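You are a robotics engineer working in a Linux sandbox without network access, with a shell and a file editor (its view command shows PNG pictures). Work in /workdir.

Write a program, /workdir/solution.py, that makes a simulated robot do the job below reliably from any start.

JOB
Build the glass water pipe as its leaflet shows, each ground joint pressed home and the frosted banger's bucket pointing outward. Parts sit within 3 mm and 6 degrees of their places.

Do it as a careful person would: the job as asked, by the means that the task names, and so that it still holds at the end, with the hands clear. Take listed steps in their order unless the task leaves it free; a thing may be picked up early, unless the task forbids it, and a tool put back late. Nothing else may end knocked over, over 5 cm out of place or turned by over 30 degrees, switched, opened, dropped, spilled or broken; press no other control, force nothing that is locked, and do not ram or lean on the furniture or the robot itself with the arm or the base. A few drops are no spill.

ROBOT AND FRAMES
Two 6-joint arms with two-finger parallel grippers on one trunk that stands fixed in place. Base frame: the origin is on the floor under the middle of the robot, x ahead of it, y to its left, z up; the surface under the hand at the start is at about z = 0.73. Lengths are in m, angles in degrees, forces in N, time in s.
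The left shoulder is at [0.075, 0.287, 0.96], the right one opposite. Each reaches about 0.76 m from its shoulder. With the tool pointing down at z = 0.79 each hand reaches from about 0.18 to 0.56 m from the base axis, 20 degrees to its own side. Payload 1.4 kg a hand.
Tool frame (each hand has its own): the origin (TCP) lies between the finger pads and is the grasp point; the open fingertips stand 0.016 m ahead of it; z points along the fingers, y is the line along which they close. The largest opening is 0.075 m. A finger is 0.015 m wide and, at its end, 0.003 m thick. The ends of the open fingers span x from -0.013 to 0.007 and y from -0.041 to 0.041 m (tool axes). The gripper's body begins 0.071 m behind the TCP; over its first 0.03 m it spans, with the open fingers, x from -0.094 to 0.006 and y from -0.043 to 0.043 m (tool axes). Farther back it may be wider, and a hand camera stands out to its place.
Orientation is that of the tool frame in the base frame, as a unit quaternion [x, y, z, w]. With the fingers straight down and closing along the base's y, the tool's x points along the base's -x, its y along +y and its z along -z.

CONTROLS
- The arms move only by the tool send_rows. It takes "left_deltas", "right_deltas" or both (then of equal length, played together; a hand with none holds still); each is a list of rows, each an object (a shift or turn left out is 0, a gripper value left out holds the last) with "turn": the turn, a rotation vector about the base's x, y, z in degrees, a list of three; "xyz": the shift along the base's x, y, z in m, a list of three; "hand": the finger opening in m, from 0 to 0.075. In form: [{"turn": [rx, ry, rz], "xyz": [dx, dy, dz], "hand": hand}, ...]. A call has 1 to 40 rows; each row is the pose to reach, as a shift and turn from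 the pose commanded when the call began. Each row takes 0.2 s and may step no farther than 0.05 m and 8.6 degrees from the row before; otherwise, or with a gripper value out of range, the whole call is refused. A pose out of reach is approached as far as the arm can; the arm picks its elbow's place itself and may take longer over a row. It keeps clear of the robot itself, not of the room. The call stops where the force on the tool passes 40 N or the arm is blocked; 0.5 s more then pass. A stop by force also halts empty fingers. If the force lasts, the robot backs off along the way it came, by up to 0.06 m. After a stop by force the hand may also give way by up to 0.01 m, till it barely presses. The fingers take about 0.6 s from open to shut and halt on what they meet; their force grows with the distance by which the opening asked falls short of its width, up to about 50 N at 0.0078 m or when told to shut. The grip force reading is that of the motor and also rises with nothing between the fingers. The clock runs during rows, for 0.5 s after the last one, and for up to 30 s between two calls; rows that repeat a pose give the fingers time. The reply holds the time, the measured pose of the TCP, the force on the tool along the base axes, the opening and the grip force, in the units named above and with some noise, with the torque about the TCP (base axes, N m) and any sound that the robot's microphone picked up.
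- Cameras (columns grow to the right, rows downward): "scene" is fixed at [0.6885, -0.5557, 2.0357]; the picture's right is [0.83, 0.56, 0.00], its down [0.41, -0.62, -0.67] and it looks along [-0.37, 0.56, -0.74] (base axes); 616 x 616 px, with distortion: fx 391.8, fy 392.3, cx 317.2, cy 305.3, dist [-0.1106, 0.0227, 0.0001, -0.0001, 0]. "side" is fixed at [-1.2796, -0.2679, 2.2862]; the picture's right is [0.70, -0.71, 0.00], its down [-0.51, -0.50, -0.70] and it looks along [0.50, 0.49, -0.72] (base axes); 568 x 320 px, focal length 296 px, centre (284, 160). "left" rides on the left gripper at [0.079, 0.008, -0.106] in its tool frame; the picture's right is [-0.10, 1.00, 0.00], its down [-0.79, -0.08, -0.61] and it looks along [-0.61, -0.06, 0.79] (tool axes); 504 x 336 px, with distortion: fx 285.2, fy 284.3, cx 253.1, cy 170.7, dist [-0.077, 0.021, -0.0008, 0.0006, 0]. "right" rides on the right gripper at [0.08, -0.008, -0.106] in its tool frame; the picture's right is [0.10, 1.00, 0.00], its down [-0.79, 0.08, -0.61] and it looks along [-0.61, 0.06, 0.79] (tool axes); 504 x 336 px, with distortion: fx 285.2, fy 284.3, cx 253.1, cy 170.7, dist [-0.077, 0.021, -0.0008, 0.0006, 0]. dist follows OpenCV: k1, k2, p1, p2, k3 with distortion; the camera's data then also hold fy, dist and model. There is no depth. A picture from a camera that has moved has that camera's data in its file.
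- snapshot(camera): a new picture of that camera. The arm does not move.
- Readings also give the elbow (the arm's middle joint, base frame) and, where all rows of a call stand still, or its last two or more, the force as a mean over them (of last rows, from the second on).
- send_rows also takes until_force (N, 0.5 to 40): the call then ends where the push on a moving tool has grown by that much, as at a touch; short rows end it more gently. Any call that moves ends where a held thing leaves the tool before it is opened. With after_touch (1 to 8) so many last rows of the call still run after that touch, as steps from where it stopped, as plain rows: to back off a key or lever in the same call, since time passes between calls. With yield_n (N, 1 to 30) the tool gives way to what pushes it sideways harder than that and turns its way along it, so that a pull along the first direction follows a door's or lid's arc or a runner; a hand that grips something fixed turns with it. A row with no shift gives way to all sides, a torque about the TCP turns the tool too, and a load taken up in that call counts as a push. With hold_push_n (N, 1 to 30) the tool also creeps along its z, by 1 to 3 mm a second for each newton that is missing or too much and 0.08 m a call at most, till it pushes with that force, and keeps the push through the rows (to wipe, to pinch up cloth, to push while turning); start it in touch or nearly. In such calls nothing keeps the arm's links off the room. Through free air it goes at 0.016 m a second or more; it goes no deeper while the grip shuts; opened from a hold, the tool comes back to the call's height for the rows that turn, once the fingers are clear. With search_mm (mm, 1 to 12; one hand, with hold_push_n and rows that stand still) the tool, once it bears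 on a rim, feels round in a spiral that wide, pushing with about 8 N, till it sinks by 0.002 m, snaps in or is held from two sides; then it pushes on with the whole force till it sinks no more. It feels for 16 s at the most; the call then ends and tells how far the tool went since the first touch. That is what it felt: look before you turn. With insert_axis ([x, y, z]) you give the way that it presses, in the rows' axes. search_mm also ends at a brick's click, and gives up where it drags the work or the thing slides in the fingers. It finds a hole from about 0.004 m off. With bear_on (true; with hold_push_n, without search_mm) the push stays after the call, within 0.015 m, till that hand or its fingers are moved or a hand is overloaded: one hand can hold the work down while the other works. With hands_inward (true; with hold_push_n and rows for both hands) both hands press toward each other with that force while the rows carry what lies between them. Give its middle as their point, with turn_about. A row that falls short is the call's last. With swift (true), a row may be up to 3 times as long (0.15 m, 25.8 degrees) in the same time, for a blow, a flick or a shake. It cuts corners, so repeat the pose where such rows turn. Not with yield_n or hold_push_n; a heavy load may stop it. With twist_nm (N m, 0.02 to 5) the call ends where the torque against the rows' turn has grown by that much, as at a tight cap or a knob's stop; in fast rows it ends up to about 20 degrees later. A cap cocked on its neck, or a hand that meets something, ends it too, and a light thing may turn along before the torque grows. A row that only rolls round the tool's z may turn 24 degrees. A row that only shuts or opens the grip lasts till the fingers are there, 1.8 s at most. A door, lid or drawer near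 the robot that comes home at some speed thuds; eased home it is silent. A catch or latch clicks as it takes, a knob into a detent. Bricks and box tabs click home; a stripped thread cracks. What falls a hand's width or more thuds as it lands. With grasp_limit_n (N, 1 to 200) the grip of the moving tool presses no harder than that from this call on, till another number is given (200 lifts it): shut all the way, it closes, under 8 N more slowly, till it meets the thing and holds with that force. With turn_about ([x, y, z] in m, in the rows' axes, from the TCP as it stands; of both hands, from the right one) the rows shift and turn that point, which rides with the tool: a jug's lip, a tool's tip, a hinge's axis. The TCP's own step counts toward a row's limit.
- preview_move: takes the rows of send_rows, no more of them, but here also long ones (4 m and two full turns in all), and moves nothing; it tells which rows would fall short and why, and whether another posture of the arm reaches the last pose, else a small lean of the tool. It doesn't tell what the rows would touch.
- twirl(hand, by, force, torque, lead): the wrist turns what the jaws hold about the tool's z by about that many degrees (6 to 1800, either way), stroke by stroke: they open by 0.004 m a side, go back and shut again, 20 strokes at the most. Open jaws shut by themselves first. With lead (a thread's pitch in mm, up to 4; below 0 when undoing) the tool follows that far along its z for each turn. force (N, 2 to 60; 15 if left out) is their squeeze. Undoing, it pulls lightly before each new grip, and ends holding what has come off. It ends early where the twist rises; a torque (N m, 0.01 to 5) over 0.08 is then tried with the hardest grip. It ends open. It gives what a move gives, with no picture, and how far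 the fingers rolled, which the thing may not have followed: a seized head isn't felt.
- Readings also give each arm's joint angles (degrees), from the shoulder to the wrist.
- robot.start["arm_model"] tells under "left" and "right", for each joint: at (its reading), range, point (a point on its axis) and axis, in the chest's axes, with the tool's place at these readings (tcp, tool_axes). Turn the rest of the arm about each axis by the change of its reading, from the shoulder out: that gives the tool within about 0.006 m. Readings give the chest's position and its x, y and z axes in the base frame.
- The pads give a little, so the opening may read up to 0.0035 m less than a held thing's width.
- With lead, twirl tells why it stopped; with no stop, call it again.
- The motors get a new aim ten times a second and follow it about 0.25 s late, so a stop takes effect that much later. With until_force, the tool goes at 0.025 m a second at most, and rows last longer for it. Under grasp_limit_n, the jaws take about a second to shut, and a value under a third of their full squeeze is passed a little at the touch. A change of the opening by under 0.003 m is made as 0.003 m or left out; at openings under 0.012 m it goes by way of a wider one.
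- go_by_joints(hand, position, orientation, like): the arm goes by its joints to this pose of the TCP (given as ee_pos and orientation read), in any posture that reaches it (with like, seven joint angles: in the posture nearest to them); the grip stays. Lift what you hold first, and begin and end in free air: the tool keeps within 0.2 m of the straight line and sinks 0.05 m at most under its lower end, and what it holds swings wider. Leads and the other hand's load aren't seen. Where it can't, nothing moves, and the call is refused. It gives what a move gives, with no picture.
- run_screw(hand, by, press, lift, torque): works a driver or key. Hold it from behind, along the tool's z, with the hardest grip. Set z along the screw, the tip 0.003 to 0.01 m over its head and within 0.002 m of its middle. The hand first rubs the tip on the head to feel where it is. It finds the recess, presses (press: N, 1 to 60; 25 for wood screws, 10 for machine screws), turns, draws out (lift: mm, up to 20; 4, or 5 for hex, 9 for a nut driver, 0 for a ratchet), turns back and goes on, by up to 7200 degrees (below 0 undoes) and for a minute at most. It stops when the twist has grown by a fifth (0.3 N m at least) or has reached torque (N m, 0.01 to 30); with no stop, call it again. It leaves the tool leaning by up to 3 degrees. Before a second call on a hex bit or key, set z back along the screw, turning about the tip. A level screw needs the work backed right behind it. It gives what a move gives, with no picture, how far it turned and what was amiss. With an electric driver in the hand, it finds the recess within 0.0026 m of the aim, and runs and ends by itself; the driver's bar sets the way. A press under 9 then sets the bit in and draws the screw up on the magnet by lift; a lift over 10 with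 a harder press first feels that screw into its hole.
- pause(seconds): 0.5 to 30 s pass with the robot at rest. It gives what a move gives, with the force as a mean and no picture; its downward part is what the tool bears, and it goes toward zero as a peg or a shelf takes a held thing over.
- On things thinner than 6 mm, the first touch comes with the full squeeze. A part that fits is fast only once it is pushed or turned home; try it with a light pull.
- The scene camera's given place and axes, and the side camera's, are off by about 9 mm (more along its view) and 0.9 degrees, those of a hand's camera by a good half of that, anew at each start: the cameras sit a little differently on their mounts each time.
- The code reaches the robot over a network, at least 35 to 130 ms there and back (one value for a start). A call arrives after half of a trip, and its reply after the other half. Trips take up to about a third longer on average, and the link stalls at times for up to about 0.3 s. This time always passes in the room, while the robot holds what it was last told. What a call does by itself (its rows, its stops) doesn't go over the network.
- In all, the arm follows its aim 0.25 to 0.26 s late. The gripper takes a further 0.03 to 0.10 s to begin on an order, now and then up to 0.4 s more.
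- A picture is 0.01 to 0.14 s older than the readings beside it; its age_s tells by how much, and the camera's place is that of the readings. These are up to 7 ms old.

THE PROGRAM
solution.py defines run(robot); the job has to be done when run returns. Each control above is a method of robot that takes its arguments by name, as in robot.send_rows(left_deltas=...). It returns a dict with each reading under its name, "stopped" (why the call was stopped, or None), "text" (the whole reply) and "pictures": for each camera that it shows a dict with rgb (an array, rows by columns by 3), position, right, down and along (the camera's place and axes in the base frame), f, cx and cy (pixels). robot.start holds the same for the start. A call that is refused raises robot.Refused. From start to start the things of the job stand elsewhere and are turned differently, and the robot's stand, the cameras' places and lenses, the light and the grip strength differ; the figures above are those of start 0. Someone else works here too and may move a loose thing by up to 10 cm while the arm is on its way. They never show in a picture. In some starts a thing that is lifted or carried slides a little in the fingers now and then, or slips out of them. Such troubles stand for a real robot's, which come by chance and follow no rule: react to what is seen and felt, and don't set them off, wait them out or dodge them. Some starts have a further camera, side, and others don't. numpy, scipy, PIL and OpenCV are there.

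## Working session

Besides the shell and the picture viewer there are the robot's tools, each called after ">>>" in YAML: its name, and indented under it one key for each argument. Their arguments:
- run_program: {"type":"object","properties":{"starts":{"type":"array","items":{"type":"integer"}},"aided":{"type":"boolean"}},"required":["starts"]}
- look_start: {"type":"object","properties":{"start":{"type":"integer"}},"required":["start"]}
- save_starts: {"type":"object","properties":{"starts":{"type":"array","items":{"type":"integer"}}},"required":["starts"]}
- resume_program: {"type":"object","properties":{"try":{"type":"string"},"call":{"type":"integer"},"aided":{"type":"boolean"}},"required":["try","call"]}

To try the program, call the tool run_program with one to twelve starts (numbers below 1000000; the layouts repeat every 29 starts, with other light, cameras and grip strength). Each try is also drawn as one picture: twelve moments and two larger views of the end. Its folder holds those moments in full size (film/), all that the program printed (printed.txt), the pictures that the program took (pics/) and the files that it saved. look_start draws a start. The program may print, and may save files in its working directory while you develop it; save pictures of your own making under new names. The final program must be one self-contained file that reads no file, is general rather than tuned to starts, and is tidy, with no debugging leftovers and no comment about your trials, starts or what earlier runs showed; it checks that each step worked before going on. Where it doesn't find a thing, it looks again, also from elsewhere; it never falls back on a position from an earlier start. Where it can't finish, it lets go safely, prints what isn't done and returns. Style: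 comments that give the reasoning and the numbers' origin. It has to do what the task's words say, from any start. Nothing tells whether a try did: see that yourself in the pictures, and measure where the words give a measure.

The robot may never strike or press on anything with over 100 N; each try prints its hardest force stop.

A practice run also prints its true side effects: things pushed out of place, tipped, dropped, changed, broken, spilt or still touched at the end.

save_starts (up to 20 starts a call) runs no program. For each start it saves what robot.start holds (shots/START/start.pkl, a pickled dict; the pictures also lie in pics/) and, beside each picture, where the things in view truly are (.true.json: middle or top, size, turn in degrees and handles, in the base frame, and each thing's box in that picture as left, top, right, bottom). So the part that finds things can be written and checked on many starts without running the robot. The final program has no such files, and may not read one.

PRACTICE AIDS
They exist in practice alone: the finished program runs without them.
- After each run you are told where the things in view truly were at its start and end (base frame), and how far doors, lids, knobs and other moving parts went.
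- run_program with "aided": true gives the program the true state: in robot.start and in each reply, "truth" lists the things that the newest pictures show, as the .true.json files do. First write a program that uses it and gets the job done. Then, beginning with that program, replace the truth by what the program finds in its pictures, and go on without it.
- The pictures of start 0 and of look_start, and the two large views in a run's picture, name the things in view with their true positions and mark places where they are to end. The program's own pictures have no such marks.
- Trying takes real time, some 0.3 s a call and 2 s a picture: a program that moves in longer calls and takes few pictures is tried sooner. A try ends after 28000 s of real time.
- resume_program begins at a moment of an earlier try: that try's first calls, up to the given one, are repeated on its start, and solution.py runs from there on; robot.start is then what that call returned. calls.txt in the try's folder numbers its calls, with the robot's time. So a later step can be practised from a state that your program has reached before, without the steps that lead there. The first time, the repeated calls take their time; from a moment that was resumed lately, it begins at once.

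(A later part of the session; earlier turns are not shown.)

```bash
cd /workdir; python3 - <<'E'
p='/workdir/src/55_plan.py';s=open(p).read()
a=s.index('    def merit(')
s=s[:a]+'''    def merit(self, arm, poses, widths, lift, part, close):
        """How good each tool pose is for closing on the part or letting it go; -inf where it will not do."""
        merit = np.full(len(poses), -np.inf)
        index = np.flatnonzero((abs(poses[:, 2, 1]) < 0.3) & (poses[:, 2, 2] < 0.1))
        poses, widths = poses[index], widths[index]
        q = joints_for(arm.side, poses)
        margin = np.minimum.reduce([joint_margin(q)] + [
            joint_margin(joints_for(arm.side, pose)) for pose in (shifted(poses, lift * UP), backed_off(poses))])
        room = np.where(margin > 4 * DEG, 1.0, -1.0)
        for tools, opening in ((poses, widths + SPARE), (poses, widths), (backed_off(poses), widths + SPARE)):
            left = np.flatnonzero(room > 2 * MM)
            for batch in (left[first:first + 300] for first in range(0, len(left), 300)):
                room[batch] = np.minimum(room[batch], self.room(arm, tools[batch], opening[batch], [part], close, False))
        ease = np.minimum(room / (12 * MM), 1) + np.minimum(margin / (12 * DEG), 1)
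        strain = abs(poses[:, 2, 1]) + 0.1 * abs(q[:, 5]) + 0.1 * abs(q[:, 4] - np.pi / 2)
        merit[index] = np.where(room > 2 * MM, ease - strain, -np.inf)
        return merit

    def rate(self, arm, part, poses, grips, widths, lift, close=()):
        """Merit of each grip (columns) on the part at each pose (rows), and the poses spun about its axis to suit."""
        poses = poses[:, None]
        if part.round:
            axis = poses[..., :3, 2]
            tilted = turn(np.multiply.outer(angle_between(axis, UP), (0, 1, 0)))
            poses = (upright(poses[..., :3, 3], heading(axis)) @ frame(axes=tilted)
                     @ upright((0, 0, 0), np.arange(24) * 15 * DEG))
        tools = poses[:, None] @ grips[:, None]
        widths = np.broadcast_to(widths[:, None], tools.shape[:3]).ravel()
        merit = self.merit(arm, tools.reshape(-1, 4, 4), widths, lift, part, close).reshape(tools.shape[:3])
        return merit.max(2), poses[np.arange(len(poses))[:, None], merit.argmax(2)]

    def rate_seat(self, arm, part, grips, widths):
        """Like rate, at the part's seat. A low pitch lets the camera see the joint and spares the soft wrist."""
        parent, _, depth = SEATS[part.name]
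        merit, poses = self.rate(arm, part, self.world.seat(part)[None], grips, widths, depth * MM + 0.015,
                                 [self.world.bodies[parent]])
        pitch = angle_between(grips[:, :3, 2], -UP) * np.where(grips[:, 2, 0] < 0, 1, -1.5)
        return merit[0] - 0.8 * abs(pitch - 12 * DEG), poses[0]

    def rate_pick(self, arm, part, grips, widths):
        supports = [self.world.base, *self.world.racks.values(), part.parent]
        merit, poses = self.rate(arm, part, part.pose[None], grips, widths, LIFT, supports)
        return merit[0], poses[0]

    def resting_places(self, part, count=500):
        """Steady poses for the part on the table, with 25 mm to spare for rolling. The table reaches
        0.26 m in front of the base; the strip from 0.08 m behind its edge is used."""
        rests = rest_poses(part)
        steady = [rest for rest in rests if self.steadiness(part, rest) > 12 * DEG][:3]
        choices = np.array([rests[0]] + steady)
        spots = self.world.base.pose[:3, 3] + self.random.uniform((-0.18, -0.42, 0), (0.06, 0.42, 0), (3 * count, 3))
        poses = upright(spots, self.random.uniform(-np.pi, np.pi, len(spots))) @ choices[np.arange(len(spots)) % len(choices)]
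        points = carry(poses, part.skin)
        room = np.min([clearance_from(body.solids, body.pose, points.reshape(-1, 3)).reshape(points.shape[:2]).min(1)
                       for body in self.world.known_bodies() if body is not part], 0)
        return poses[room > 0.025][:count]

    @staticmethod
    def steadiness(part, rest):
        """The angle by which a standing part has to tip before it falls."""
        points = carry(rest, part.skin)
        foot = points[points[:, 2] < 0.5 * MM, :2]
        weight = points.mean(0)
        ways = leaning(np.arange(16) * np.pi / 8, np.array([1.0, 0]), np.array([0, 1.0]))
        return np.arctan2(((foot - weight[:2]) @ ways.T).max(0).min(), weight[2])

    @staticmethod
    def spread_out(grips, merit, count=8):
        """The best grips that differ from one another in their direction."""
        chosen = []
        for k in np.argsort(-merit):
            if merit[k] == -np.inf or len(chosen) == count:
                break
            if all(abs(grips[k, :3, :3] - grips[j, :3, :3]).max() > 0.1 for j in chosen):
                chosen.append(k)
        return np.array(chosen, int)

    def next_move(self, part, push=0):
        """The pick and the put-down that bring the part to its seat, or else to a place on the table
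        from where a new grip will: a lying part is first turned so that it points at the arm."""
        grips, moves = self.grips[part.name], []
        arms = list(self.world.arms.values())
        seats = {arm: self.rate_seat(arm, part, grips.poses, grips.widths) for arm in arms}
        worth = {arm: np.where(grips.pushes >= push, seats[arm][0] + grips.worths, -np.inf) for arm in arms}
        for arm in arms:
            fit = np.flatnonzero(worth[arm] > -np.inf)
            merit, poses = self.rate_pick(arm, part, grips.poses[fit], grips.widths[fit])
            moves += [Move(value, arm, grips, k, pose, seats[arm][1][k], True)
                      for value, k, pose in zip(merit + worth[arm][fit], fit, poses)]
        direct = max(moves, default=None, key=lambda move: move.merit)
        if direct and direct.merit > GOOD_ENOUGH or part.parent and part.parent.name == SEATS[part.name][0]:
            return direct if direct and direct.merit > -np.inf else None
        places = self.resting_places(part)
        onward = np.full(len(places), -np.inf)
        for arm in arms:
            few = self.spread_out(grips.poses, worth[arm])
            if len(few):
                merit = self.rate(arm, part, places, grips.poses[few], grips.widths[few], LIFT)[0]
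                onward = np.maximum(onward, (merit + worth[arm][few]).max(1))
        best = np.argsort(-onward)[:60]
        places, onward = places[best], onward[best]
        for arm in arms:
            picks, poses = self.rate_pick(arm, part, grips.poses, grips.widths)
            few = self.spread_out(grips.poses, picks + grips.worths)
            if len(few):
                merit, goals = self.rate(arm, part, places, grips.poses[few], grips.widths[few], LIFT)
                # The worse of the two moves counts most, and a regrasp has to gain something.
                first = merit + (picks + grips.worths)[few] - 0.8
                merit = 0.8 * np.minimum(first, onward[:, None]) + 0.1 * (first + onward[:, None]) - 0.5
                place, k = np.unravel_index(merit.argmax(), merit.shape)
                moves.append(Move(merit.max(), arm, grips, few[k], poses[few[k]], goals[place, k], False))
        best = max(moves, default=None, key=lambda move: move.merit)
        return best if best and best.merit > -np.inf else None

    def viewpoint(self, arm, target, distance, unlike=(), ignore=()):
        """A tool pose whose camera sees the target from about this distance, clear of the fingers
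        in the picture and, as far as can be, square to the directions in unlike."""
        yaw, pitch, far, side = combinations(np.arange(-120, 121, 15), np.arange(-25, 70, 13), (1, 1.25, 1.55), (-0.35, 0, 0.35))
        tools = frame(axes=tool_axes(heading(target - SHOULDER[arm.side]) + yaw * DEG, pitch * DEG))
        cameras = tools @ arm.mount
        sights = (cameras[:, :3, :3] @ unit(np.c_[side, 0 * side - 0.24, 0 * side + 1])[..., None])[..., 0]
        tools = shifted(tools, target - sights * (far * distance)[:, None] - cameras[:, :3, 3])
        q = joints_for(arm.side, tools)
        keep = joint_margin(q) > 7 * DEG
        tools, sights, q, far, side = tools[keep], sights[keep], q[keep], far[keep], side[keep]
        if not len(tools):
            return None
        room = self.room(arm, tools, arm.opening)
        hidden = np.zeros(len(tools))
        for offset in np.r_[np.eye(3), -np.eye(3)] * 0.012:
            hidden += np.any([first_hit(solids, pose, target + offset, -sights) < far * distance
                              for owner, solids, pose in self.world.screens(arm) if owner is not arm and owner not in ignore], 0)
        merit = np.minimum(room / 0.04, 1) - 0.3 * hidden - (far - 1) - 0.2 * abs(side) - 0.05 * length(q - arm.q)
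        for other in unlike:
            merit += 2 * length(np.cross(sights, unit(other))) / len(unlike)
        merit[room < 0.02] = -np.inf
        return tools[merit.argmax()] if merit.max() > -np.inf else None

    def route(self, arm, goal, opening):
        """Joint angles along a clear way to the goal, with the clearance at each; None if there is none.
        The way is the cheapest through a few raised poses, whose legs are checked only as they are needed."""
        ends = np.array([arm.pose, goal])
        raised = [shifted(ends, height * UP + back * unit((SHOULDER[arm.side] - ends[:, :3, 3]) * (1, 1, 0)))
                  for height, back in ((0.03, 0), (0.07, 0), (0.13, 0), (0.06, 0.07), (0.14, 0.1), (0, 0.08))]
        q = joints_for(arm.side, np.concatenate([ends, backed_off(ends), PARK[arm.side][None]] + raised))
        q = np.r_[q, q[:2].mean(0) + self.random.normal(size=(12, 6)) * (0.2, 0.3, 0.3, 0.3, 0.2, 0.2)]
        poses = forward(arm.side, q)[0]
        room = self.room(arm, poses, opening)
        floor = min(0.012, room[0] - 2 * MM, room[1] - 2 * MM)
        keep = np.r_[True, True, (joint_margin(q[2:]) > 3 * DEG) & (room[2:] > floor)]
        q, poses = q[keep], poses[keep]
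        cost = length(poses[:, None, :3, 3] - poses[:, :3, 3]) + 0.1 * length(q[:, None] - q) + 0.02
        legs = {}
        while True:
            total, previous = dijkstra(cost, indices=0, return_predecessors=True)
            if np.isinf(total[1]):
                return None
            stops = [1]
            while stops[0]:
                stops.insert(0, previous[stops[0]])
            pairs = list(zip(stops, stops[1:]))
            if all(pair in legs for pair in pairs):
                return [legs[pair] for pair in pairs]
            for a, b in set(pairs) - set(legs):
                along = np.linspace(q[a], q[b], 3 + int(cost[a, b] / 0.012))
                room = self.room(arm, forward(arm.side, along)[0], opening)
                legs[a, b] = along, room
                crowding = (np.maximum(1 - room / 0.035, 0) ** 2).mean()
                cost[a, b] = cost[a, b] * (1 + 25 * crowding) if room.min() >= floor else np.inf


'''
s=s.replace('''PARK = {''','''LIFT = 0.045         # takes any part out of its hole in the rack
GOOD_ENOUGH = 3.2    # merit of a move that needs no search for a regrasp; the best have about 4.7
PARK = {''')
s=s.replace('''class Planner:''','''def backed_off(pose, by=BACK_OFF):
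    return shifted(pose, -by * pose[..., :3, 2])


class Move:
    """Taking a part, spun to the pose start, with one of its grips, and bringing it to the pose goal."""

    def __init__(self, merit, arm, grips, index, start, goal, to_seat):
        self.merit, self.arm, self.start, self.goal, self.to_seat = merit, arm, start, goal, to_seat
        self.grip, self.width, self.push = grips.poses[index], grips.widths[index], grips.pushes[index]


class Planner:''')
s=s.replace("        self.world = world\n        self.grips","        self.world, self.random = world, np.random.default_rng(0)\n        self.grips")
open(p,'w').write(s)
p='/workdir/src/50_world.py';s=open(p).read()
s=s.replace('''    def put(self, body''','''    def seat(self, part):
        """Where the part belongs, turned like the base: that points the banger's bucket outward."""
        parent, foot, _ = SEATS[part.name]
        return frame(carry(self.bodies[parent].pose, np.array(foot) * MM), self.base.pose[:3, :3])

    def put(self, body''')
open(p,'w').write(s)
p='/workdir/src/00_head.py';s=open(p).read()
s=s.replace("from scipy.spatial import","from scipy.sparse.csgraph import dijkstra\nfrom scipy.spatial import")
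open(p,'w').write(s)
E
cat > src/60_motion.py <<'E'
# ----------------------------------------------------------------------------- moving

STIFFNESS = np.array([80, 80, 80, 10, 10, 10])  # N m per radian with which each joint follows its aim


class Hands:
    """The robot's controls in terms of true tool poses.

    A joint comes to rest short of its aim by its friction and sag. Every move therefore
    changes the aim by as much as the joints have to change, which keeps that lag out of it."""

    def __init__(self, robot, world):
        self.robot, self.world, self.snaps = robot, world, 0
        self.note(robot.start)
        self.aim = {arm: arm.q for arm in world.arms.values()}
        for arm in world.arms.values():
            arm.reported_mount = inverse(arm.read) @ self.reported_camera(robot.start["pictures"][arm.name])

    @staticmethod
    def reported_camera(picture):
        axes = Rotation.from_matrix(np.c_[picture["right"], picture["down"], picture["along"]]).as_matrix()
        return frame(picture["position"], axes)

    def note(self, reply):
        self.reply = reply
        self.snaps += "snap" in reply.get("text", "")
        for arm in self.world.arms.values():
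            axes = Rotation.from_quat(reply[arm.name + "_orientation"]).as_matrix()
            arm.set_read(frame(reply[arm.name + "_ee_pos"], axes))
            arm.opening = reply[arm.name + "_opening"]

    def force(self, arm):
        """The force on the tool, as a mean where the last rows stood still."""
        return np.array(self.reply.get(arm.name + "_mean force", self.reply[arm.name + "_contact_force"]))

    def picture(self, arm):
        picture = self.robot.snapshot(camera=arm.name)["pictures"][arm.name]
        arm.set_read(self.reported_camera(picture) @ inverse(arm.reported_mount))
        self.world.age(arm)
        return View(arm, picture)

    def play(self, arm, aims, opening=None, **options):
        """Send the arm through these joint aims, a row each. Tells whether it was not stopped."""
        fingers = {} if opening is None else {"hand": float(np.clip(opening, 0, 0.075))}
        for first in range(0, len(aims), 40):
            batch, start = np.array(aims[first:first + 40]), forward(arm.side, self.aim[arm])[0]
            steps = [between(start, pose) for pose in forward(arm.side, batch)[0]]
            rows = [dict(fingers, xyz=shift.tolist(), turn=(rotvec / DEG).tolist()) for shift, rotvec in steps]
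            self.note(self.robot.send_rows(**{arm.name + "_deltas": rows}, **options))
            self.aim[arm] = arm.q if self.reply["stopped"] else batch[-1]
            if self.reply["stopped"]:
                self.aim = {arm: arm.q for arm in self.aim}
                return False
        return True

    @staticmethod
    def paced(arm, along, stride):
        """Rows along these joint angles that step by stride at most, and by 7.5 degrees."""
        poses = forward(arm.side, along)[0]
        turns = length(rotvec_of(poses[1:, :3, :3] @ poses[:-1, :3, :3].swapaxes(1, 2)))
        time = np.r_[0, np.cumsum(np.maximum(length(np.diff(poses[:, :3, 3], axis=0)) / stride, turns / (7.5 * DEG)) + 1e-6)]
        rows = np.linspace(0, time[-1], 2 + int(time[-1]))[1:]
        return list(np.transpose([np.interp(rows, time, angles) for angles in along.T]))

    def lag(self, arm):
        return self.aim[arm] - arm.q

    def glide(self, arm, pose, stride=0.012, still=0, opening=None):
        """Take the tool to a pose nearby along a straight line."""
        shift, rotvec = between(arm.pose, pose)
        shares = np.linspace(0, 1, 2 + int(length(shift) / 0.015 + length(rotvec) / 0.2))
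        along = np.array([arm.reading_at(moved_by(arm.pose, share * shift, share * rotvec)) for share in shares])
        rows = self.paced(arm, along - along[0] + self.aim[arm], stride)
        return self.play(arm, rows + rows[-1:] * still, opening)

    def settle(self, arm, pose, within=0.8 * MM, tries=3):
        """Correct until the tool is at pose; its height matters half as much."""
        for _ in range(tries):
            shift, rotvec = between(arm.pose, pose)
            if length(shift * (1, 1, 0.5)) < within and length(rotvec) < 1.2 * DEG:
                break
            if not self.glide(arm, moved_by(arm.pose, shift, 0.8 * rotvec)):
                return False
        return True

    def follow(self, arm, legs, opening=None):
        """Play a route of the planner's: slowly where there is little room, with a halt at each corner."""
        rows, start = [], joints_for(arm.side, arm.pose)
        first, last = self.aim[arm] - start, arm.reading_at(forward(arm.side, legs[-1][0][-1])[0]) - legs[-1][0][-1]
        way = np.cumsum([0] + [length(along[-1] - along[0]) for along, _ in legs]) + 1e-9
        # On a long way the joints end up with another lag, which is best taken as none.
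        fade = min(way[-1] / 0.5, 1) / way[-1]
        for (along, room), begin, end in zip(legs, way, way[1:]):
            share = np.linspace(begin, end, len(along))[:, None] * fade
            stride = np.clip(np.minimum(room[1:], room[:-1]), 0.012, 0.04)
            rows += self.paced(arm, along + (1 - share) * first + share * last, stride)
            rows += rows[-1:]
        return self.play(arm, rows, opening)

    def fingers(self, arm, opening, **options):
        return self.play(arm, [self.aim[arm]] * 2, opening, **options)

    def press(self, arm, rest, point, forces):
        """Push straight down through point with each of these forces in turn. From the aim rest,
        each joint is aimed past its place by what its share of that force makes it give."""
        torques = np.cross(arm.axes, point - arm.points) @ -UP
        return self.play(arm, [rest + torques * force * (1 / STIFFNESS + Arm.GIVE) for force in forces])


E
cat > /tmp/b.py <<'E'
import glob,time,sys,pickle
exec(compile(''.join(open(f).read() for f in sorted(glob.glob('/workdir/src/[0-5]*.py'))),'lib','exec'))
w=World();P=Planner(w)
for s,a in w.arms.items(): a.set_read(PARK[s]);a.opening=.07;print(np.round(a.q/DEG))
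bx,by=float(sys.argv[1]),float(sys.argv[2])
w.put(w.base,None,upright((bx,by,.73)),[0]*6)
w.put(w.racks[1],None,upright((bx-.025,by+.27,.73),.1),[0]*6);w.put(w.racks[-1],None,upright((bx,by-.28,.73),-.1),[0]*6)
w.put(w.bodies['leaflet'],None,upright((bx+.28,by,.73),-.1),[0]*6)
for n in SLOTS: w.put(w.bodies[n],w.racks[SLOTS[n][0]],slot_pose(n),[0]*6)
for n in SEATS:
    b=w.bodies[n];t=time.time();m=P.next_move(b);t1=time.time()-t
    if m is None: print(n,'NONE')
    else:
        G=m.start@m.grip;T=m.goal@m.grip;a=m.arm
        t=time.time();r=P.route(a,backed_off(G),m.width+SPARE);t2=time.time()-t
        a.set_read(shifted(T,(0,0,.03)));t=time.time();o=w.arms[-a.side];tg=m.goal[:3,3]+UP*SEATS[n][2]*MM;v=P.viewpoint(o,tg,.22,[(tg-a.camera[:3,3])*(1,1,0),UP]);t3=time.time()-t
        vv='None' if v is None else '%s %.0f d%.2f'%(np.round(unit(tg-(v@o.mount)[:3,3]),1),angle_between((tg-(v@o.mount)[:3,3])*(1,1,0),(tg-a.camera[:3,3])*(1,1,0))/DEG,length(tg-(v@o.mount)[:3,3]))
        a.set_read(PARK[a.side])
        print(n.ljust(20),a.name,m.to_seat,'%.2f w%.0f'%(m.merit,m.width*1e3),'tcp',np.round(m.grip[:3,3]*1e3),'pitch %.0f'%(angle_between(m.grip[:3,2],-UP)/DEG*np.sign(-m.grip[2,0])),'yaws %.0f %.0f'%(heading(G[:3,1]@turn(UP*np.pi/2))/DEG,heading(T[:3,1]@turn(UP*np.pi/2))/DEG),'t %.1f %.1f %.1f'%(t1,t2,t3),r and [round(x[1].min()*1e3) for x in r],vv)
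    p=w.bodies[SEATS[n][0]];w.put(b,p,inverse(p.pose)@w.seat(b),[0]*6)
E
python3 /tmp/b.py .548 .12;python3 /tmp/b.py .398 -.08
```

```text
[ -8. -19. 112.  62.  87.  -7.]
[ -8. -19. 112.  62.  87.  -7.]
first diffuser       left True 4.34 w12 tcp [-3.  0. 50.] pitch 25 yaws 0 -15 t 0.8 0.0 0.0 [35] [ 0.3  0.9 -0.2] 92 d0.27
reclaim catcher      right True 4.52 w22 tcp [-3.  0. 63.] pitch 35 yaws 0 30 t 1.1 0.1 0.1 [35, 26] [ 0.5 -0.8 -0.2] 94 d0.27
long downstem        left True 4.77 w23 tcp [ 0.  0. 79.] pitch 25 yaws 0 -15 t 0.9 0.0 0.0 [32] [ 0.5  0.8 -0.2] 78 d0.27
blue chamber         right True 4.36 w37 tcp [ 0.  0. 72.] pitch 55 yaws 15 45 t 1.2 0.0 0.1 [23] [ 0.6 -0.8 -0.2] 101 d0.27
frosted banger       right True 3.99 w30 tcp [ -6. -52.  51.] pitch 45 yaws 39 45 t 0.2 0.1 0.0 [23] [ 0.7 -0.6 -0.2] 99 d0.22
small ash catcher    left True 4.80 w25 tcp [ 0.  0. 77.] pitch 25 yaws 15 -15 t 1.2 0.0 0.0 [32] [ 0.4  0.9 -0.2] 82 d0.27
second diffuser      left True 3.85 w12 tcp [-5.  0. 48.] pitch 55 yaws -45 -15 t 0.7 0.1 0.0 [34, 30] [ 0.   1.  -0.2] 106 d0.27
banger liner         right True 3.13 w30 tcp [-3.  0. 40.] pitch 35 yaws 30 30 t 7.2 0.1 0.0 [35, 26] [ 0.7 -0.8  0. ] 83 d0.27
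short downstem       left True 4.80 w23 tcp [ 0.  0. 63.] pitch 25 yaws 0 -15 t 0.9 0.0 0.0 [32] [0.5 0.9 0. ] 82 d0.27
green chamber        left True 4.80 w48 tcp [ 0.  0. 50.] pitch 25 yaws 15 -15 t 1.2 0.1 0.0 [16] [ 0.7  0.7 -0.2] 62 d0.27
bubble cap           right True 3.80 w12 tcp [-6.  0. 47.] pitch 35 yaws 15 30 t 0.8 0.0 0.0 [35] [ 0.5 -0.9 -0.2] 94 d0.27
round bowl           left True 4.80 w32 tcp [ 0.  0. 47.] pitch 25 yaws 15 -15 t 0.6 0.0 0.0 [31] [ 0.5  0.8 -0.2] 78 d0.27
bowl lid             left True 3.95 w13 tcp [-5.  0. 35.] pitch 25 yaws 15 -15 t 0.1 0.0 0.0 [35] [ 0.2  1.  -0.2] 97 d0.27
straight mouthpiece  right True 3.67 w40 tcp [ 0.  0. 95.] pitch 65 yaws 15 45 t 0.4 0.0 0.0 [35, 25] [ 0.8 -0.6  0. ] 86 d0.27
[ -8. -19. 112.  62.  87.  -7.]
[ -8. -19. 112.  62.  87.  -7.]
first diffuser       right True 4.49 w12 tcp [-2.  0. 51.] pitch 15 yaws 60 30 t 1.6 0.0 0.1 [35] [ 0.4 -0.9 -0.2] 100 d0.27
reclaim catcher      right True 4.91 w22 tcp [ 0.  0. 65.] pitch 15 yaws -15 15 t 2.3 0.0 0.1 [27] [ 0.3 -0.9 -0.2] 90 d0.27
long downstem        left True 4.93 w23 tcp [ 0.  0. 79.] pitch 15 yaws -30 -45 t 2.3 0.0 0.1 [33] [ 0.3  0.9 -0.2] 119 d0.27
blue chamber         right True 4.91 w37 tcp [ 0.  0. 79.] pitch 15 yaws 0 30 t 2.7 0.0 0.1 [25] [ 0.4 -0.9 -0.2] 100 d0.27
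frosted banger       right True 4.50 w9 tcp [  0. -18.  44.] pitch 5 yaws 84 90 t 0.6 0.0 0.0 [23] [ 0.9 -0.2 -0.4] 105 d0.34
small ash catcher    left True 4.95 w25 tcp [ 0.  0. 77.] pitch 15 yaws -15 -45 t 2.9 0.0 0.1 [33] [ 0.6  0.6 -0.4] 93 d0.34
second diffuser      right True 4.49 w12 tcp [-2.  0. 51.] pitch 15 yaws -30 30 t 1.4 0.0 0.1 [30] [ 0.4 -0.9 -0.2] 100 d0.27
banger liner         right True 3.53 w30 tcp [-1.  0. 43.] pitch 5 yaws 0 15 t 1.4 0.1 0.0 [19] [ 0.3 -0.9 -0.2] 94 d0.27
short downstem       left True 4.95 w23 tcp [ 0.  0. 63.] pitch 15 yaws -30 -45 t 1.9 0.0 0.1 [33] [ 0.5  0.8 -0.2] 108 d0.27
green chamber        left True 4.80 w37 tcp [ 0.  0. 79.] pitch 25 yaws 0 -45 t 2.2 0.0 0.1 [31] [ 0.6  0.7 -0.4] 99 d0.34
bubble cap           right True 4.53 w12 tcp [-2.  0. 44.] pitch 15 yaws -15 15 t 1.3 0.0 0.0 [26] [ 0.3 -0.9 -0.2] 89 d0.27
round bowl           left True 4.94 w32 tcp [ 0.  0. 47.] pitch 15 yaws -15 -45 t 1.3 0.0 0.1 [32] [ 0.7  0.7 -0.2] 93 d0.27
bowl lid             right True 3.95 w13 tcp [-5.  0. 35.] pitch 25 yaws 60 45 t 0.1 0.2 0.0 [35, 28] [ 0.7 -0.7 -0.2] 93 d0.27
straight mouthpiece  right True 4.23 w40 tcp [ 0.  0. 97.] pitch 25 yaws -15 30 t 0.6 0.0 0.0 [31] [ 0.4 -0.9 -0.2] 99 d0.27
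```

```bash
cd /workdir; df -h . | tail -1; du -sh runs; python3 - <<'E'
s=open('devrec.py').read()
s=s.replace("e['aim']={a.name:p.copy() for a,p in s.hands.aim.items()}","e['aim']={a.name:np.array(p) for a,p in s.hands.aim.items()}")
open('devrec.py','w').write(s)
s=open('classic.py').read().replace('(BAMBOO,PLATE,ROBOT)','(BAMBOO,PLATE,OTHER)');open('classic.py','w').write(s)
E
cat > devtruth.py <<'E'
# ---- truth as a measurement (development only)
TRUE_NAME={'base':'pipe base','left rack':'first bamboo rack','right rack':'second bamboo rack','first diffuser':'honeycomb diffuser','second diffuser':'honeycomb diffuser','leaflet':'pipe leaflet'}
TRUE_MIDDLE={'base':(0,0,.0425),'left rack':(0,0,.0145),'right rack':(0,0,.0145),'frosted banger':(0,-.0262,.0275)}
def true_middle(b): return np.array(TRUE_MIDDLE.get(b.name,b.middle))
def truth_of(b,truth):
    ts=[t for t in truth or [] if t['name']==TRUE_NAME.get(b.name,b.name)]
    if ts and 'diffuser' in b.name:
        t=min(ts,key=lambda t:np.linalg.norm(t['centre']-b.centre));return t if np.linalg.norm(t['centre']-b.centre)<.12 else None
    return ts[0] if ts else None
def truth_misfit(b,t,pose):
    m=np.array(t['centre'])-carry(pose,true_middle(b))
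    if t['tilt']<=1 and abs(sum(t['foot_top_z'])/2-t['centre'][2])<.0008: m[2]=(m[2]+sum(t['foot_top_z'])-2*carry(pose,true_middle(b))[2])/3
    if not b.round and t['tilt']<20: m=np.r_[m,wrapped((t['yaw']+90)*DEG-heading(-pose[:3,1])-np.pi/2)*.06]
    if t['tilt']>4: m=np.r_[m,(t['tilt']*DEG-angle_between(pose[:3,2],UP))*.05]
    return m
def truth_update(w,bodies,truth,sigma=.45*MM,gate=None):
    for b in bodies:
        t=truth_of(b,truth) if b.known else None
        if t is None: continue
        pose=b.pose;m=truth_misfit(b,t,pose)
        J=np.array([(truth_misfit(b,t,pose@nudge(-e))-truth_misfit(b,t,pose@nudge(e)))/(2*e.max()) for e in np.diag([1e-3]*3+[.005]*3)]).T
        Hm=J@np.linalg.inv(adjoint(pose))@b.sensitivity(w.size)
        S=Hm@w.covariance@Hm.T+np.eye(len(m))*sigma**2;K=w.covariance@Hm.T@np.linalg.inv(S);d=K@m
        w.covariance=w.covariance-K@S@K.T
        for n in w.nodes: n.restore(n.save(),d[n.states])
E
cat > c1.py <<'E'
View=ClassicView
def go(P,H,a,goal,opening=None):
    r=P.route(a,goal,a.opening if opening is None else max(opening,a.opening))
    if r is None: print('no route');return False
    ok=H.follow(a,r,opening)
    if not ok or brief(H.reply): print('go',a.name,brief(H.reply)[:200],np.round(goal[:3,3],2),np.round(joints_for(a.side,goal)/DEG))
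    return ok
def main(robot):
    w=World();H=Hands(robot,w);robot.world=w;robot.hands=H;P=Planner(w);rng=np.random.default_rng(int(robot.start['left_ee_pos'][1]*1e5+1e5)+int(robot.start['pictures']['left']['rgb'].sum()))
    fix=[w.base,*w.racks.values()];seen={}
    def shot(a,reaches=(14,8,4,3)):
        v=H.picture(a)
        for t in robot.last_truth: seen[t['name'],'diff' in t['name'] and t['centre'][1]>.02]=t
        return v
    for s,a in w.arms.items(): go(P,H,a,frame((.26,.42*s,1.04),tool_axes(0,12*DEG)))
    for s,a in w.arms.items(): shot(a)
    for s,a in w.arms.items(): go(P,H,a,frame((.27,.18*s,1.07),tool_axes(0,15*DEG)))
    for s,a in w.arms.items(): shot(a)
    for s,a in w.arms.items(): go(P,H,a,frame((.36,.2*s,1.0),tool_axes(-.3*s,.05)))
    vs={s:shot(a) for s,a in w.arms.items()}
    for b in fix+[w.bodies['leaflet']]:
        t=robot.truth.get(TRUE_NAME[b.name])
        if t: w.put(b,None,upright((*t['centre'][:2],TABLE_Z),(t['yaw']+90)*DEG),[.4*MM,.4*MM,0,0,0,.3*DEG])
        else: w.put(b,None,shifted(w.base.pose,(.25,0,0)),[0]*6);print('no',b.name)
    loose=[]
    for n in SLOTS:
        b=w.bodies[n];w.put(b,w.racks[SLOTS[n][0]],slot_pose(n),[0]*6);t=truth_of(b,seen.values())
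        if t is None: print('unseen',n)
        elif length(t['centre']-b.centre)>.008:
            loose.append(b);print('loose',n,t['centre'],t['tilt'],t['yaw'],t['foot_top_z']);w.put(b,None,frame((*t['centre'][:2],TABLE_Z)),[0]*6)
    print('layout',[(np.round(b.pose[:2,3],3).tolist(),round(heading(b.pose[:3,0])/DEG)) for b in fix+[w.bodies['leaflet']]])
    for s,a in w.arms.items():
        w.fit([(vs[s],[a])],(40,30,20,10,5,3));w.fit([(vs[s],fix)],(40,30,20,10,5,3))
    parts=[w.bodies[n] for n in SLOTS]+[w.base]*4+[w.bodies['frosted banger'],w.bodies['small ash catcher']]*2+loose*5
    for k in range(36):
        b=parts[rng.integers(len(parts))];tg=b.centre+rng.normal(size=3)*.01
        if b in loose: tg[2]=.745
        if b is w.base: tg+=(0,.08*rng.integers(-1,2),.03)
        a=w.arms[1 if tg[1]+rng.normal()*.12>0 else -1]
        g=P.viewpoint(a,tg,rng.choice([.13,.15,.18,.22,.28]),[rng.normal(size=3)*(1,1,.6)],[b])
        if g is None or not go(P,H,a,g,rng.choice([.012,.025,.04,.06,.075])): continue
        for c in w.arms.values():
            if c is a or rng.random()<.15:
                v=shot(c);q,_=w.fit([(v,fix+[c])],(25,14,8,4,3))
        if rng.random()<.4: go(P,H,a,PARK[a.side])
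    for a in w.arms.values(): go(P,H,a,PARK[a.side])
    print('done',robot.clock)
def run(robot):
    robot=Spy(robot)
    try: main(robot)
    finally: robot.save()
E
./mk.sh devtruth.py c1.py
```

```text
/dev/vda        252G  2.2G   79G   3% /
605M	runs
```

>>> run_program:
  starts: [1,5]
  aided: true

```text
start 1: the program ran to its end; ended at 211 s after 113 calls; force stops 0; side effects: none; picture: runs/014_start1/film.png
truly, at the start (base frame, m): honeycomb diffuser middle [0.432, 0.266, 0.757], turned -78.0 degrees; honeycomb diffuser middle [0.438, -0.287, 0.757], turned -89.0 degrees; banger liner middle [0.436, -0.151, 0.752], turned -89.0 degrees; bubble cap middle [0.437, -0.219, 0.771], turned -89.0 degrees; bowl lid middle [0.417, 0.332, 0.764], turned -78.0 degrees; long downstem middle [0.574, 0.22, 0.74], turned -96.0 degrees; reclaim catcher middle [0.56, -0.149, 0.771], turned -89.0 degrees; blue chamber middle [0.562, -0.285, 0.778], turned -89.0 degrees; small ash catcher middle [0.436, 0.501, 0.748], turned 168.0 degrees; frosted banger middle [0.498, -0.175, 0.765], turned -89.0 degrees; short downstem middle [0.492, 0.279, 0.766], turned -78.0 degrees; green chamber middle [0.524, 0.425, 0.778], turned -78.0 degrees; round bowl middle [0.389, 0.447, 0.742], turned 43.0 degrees; straight mouthpiece middle [0.561, -0.217, 0.787], turned -89.0 degrees; first bamboo rack middle [0.478, 0.345, 0.744], turned -78.0 degrees; pipe base middle [0.498, 0.07, 0.772], turned -90.0 degrees
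truly, at the end (base frame, m): honeycomb diffuser middle [0.432, 0.266, 0.757], turned -78.0 degrees; honeycomb diffuser middle [0.438, -0.287, 0.757], turned -89.0 degrees; banger liner middle [0.436, -0.151, 0.752], turned -89.0 degrees; bubble cap middle [0.437, -0.219, 0.771], turned -89.0 degrees; bowl lid middle [0.417, 0.332, 0.764], turned -78.0 degrees; long downstem middle [0.574, 0.22, 0.74], turned -96.0 degrees; reclaim catcher middle [0.56, -0.149, 0.771], turned -89.0 degrees; blue chamber middle [0.562, -0.285, 0.778], turned -89.0 degrees; small ash catcher middle [0.436, 0.501, 0.748], turned 168.0 degrees; frosted banger middle [0.498, -0.175, 0.765], turned -89.0 degrees; short downstem middle [0.492, 0.279, 0.766], turned -78.0 degrees; green chamber middle [0.524, 0.425, 0.778], turned -78.0 degrees; round bowl middle [0.389, 0.447, 0.742], turned 43.0 degrees; straight mouthpiece middle [0.561, -0.217, 0.787], turned -89.0 degrees; first bamboo rack middle [0.478, 0.345, 0.744], turned -78.0 degrees; second bamboo rack middle [0.499, -0.218, 0.744], turned -89.0 degrees
no leaflet
loose long downstem [0.574, 0.22, 0.74] 85 -96.0 [0.72, 0.759]
loose small ash catcher [0.436, 0.501, 0.748] 90 168.0 [0.723, 0.772]
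loose round bowl [0.389, 0.447, 0.742] 73 43.0 [0.715, 0.77]
layout [([0.498, 0.07], 0), ([0.478, 0.345], 12), ([0.499, -0.218], 1), ([0.748, 0.07], 0)]
done 210.8

start 5: the program ran to its end; ended at 174 s after 100 calls; force stops 0; side effects: none; picture: runs/014_start5/film.png
truly, at the start (base frame, m): honeycomb diffuser middle [0.43, 0.271, 0.757], turned -90.0 degrees; honeycomb diffuser middle [0.417, -0.271, 0.757], turned -95.0 degrees; banger liner middle [0.428, -0.136, 0.752], turned -95.0 degrees; bubble cap middle [0.422, -0.204, 0.771], turned -95.0 degrees; bowl lid middle [0.43, 0.339, 0.764], turned -90.0 degrees; long downstem middle [0.568, 0.223, 0.74], turned -113.0 degrees; reclaim catcher middle [0.552, -0.146, 0.771], turned -95.0 degrees; blue chamber middle [0.54, -0.282, 0.778], turned -95.0 degrees; small ash catcher middle [0.554, 0.34, 0.777], turned -90.0 degrees; frosted banger middle [0.494, -0.111, 0.764], turned -67.0 degrees; short downstem middle [0.326, 0.462, 0.741], turned -28.0 degrees; green chamber middle [0.553, 0.408, 0.778], turned -90.0 degrees; round bowl middle [0.492, 0.34, 0.762], turned -89.0 degrees; straight mouthpiece middle [0.546, -0.214, 0.787], turned -95.0 degrees; first bamboo rack middle [0.492, 0.34, 0.744], turned -90.0 degrees; second bamboo rack middle [0.484, -0.209, 0.744], turned -95.0 degrees
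truly, at the end (base frame, m): honeycomb diffuser middle [0.417, -0.271, 0.757], turned -95.0 degrees; banger liner middle [0.428, -0.136, 0.752], turned -95.0 degrees; bubble cap middle [0.422, -0.204, 0.771], turned -95.0 degrees; bowl lid middle [0.43, 0.339, 0.764], turned -90.0 degrees; long downstem middle [0.568, 0.223, 0.74], turned -113.0 degrees; reclaim catcher middle [0.552, -0.146, 0.771], turned -95.0 degrees; blue chamber middle [0.54, -0.282, 0.778], turned -95.0 degrees; small ash catcher middle [0.554, 0.34, 0.777], turned -90.0 degrees; frosted banger middle [0.494, -0.111, 0.764], turned -67.0 degrees; short downstem middle [0.326, 0.462, 0.741], turned -28.0 degrees; green chamber middle [0.553, 0.408, 0.778], turned -90.0 degrees; round bowl middle [0.492, 0.34, 0.762], turned -89.0 degrees; straight mouthpiece middle [0.546, -0.214, 0.787], turned -95.0 degrees; first bamboo rack middle [0.492, 0.34, 0.744], turned -90.0 degrees; second bamboo rack middle [0.484, -0.209, 0.744], turned -95.0 degrees; pipe base middle [0.498, 0.07, 0.772], turned -90.0 degrees
no leaflet
loose long downstem [0.568, 0.223, 0.74] 85 -113.0 [0.72, 0.759]
loose short downstem [0.326, 0.462, 0.741] 82 -28.0 [0.724, 0.757]
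loose frosted banger [0.494, -0.111, 0.764] 15 -67.0 [0.728, 0.8]
layout [([0.498, 0.07], 0), ([0.492, 0.34], 0), ([0.484, -0.209], -5), ([0.748, 0.07], 0)]
done 174.1
```

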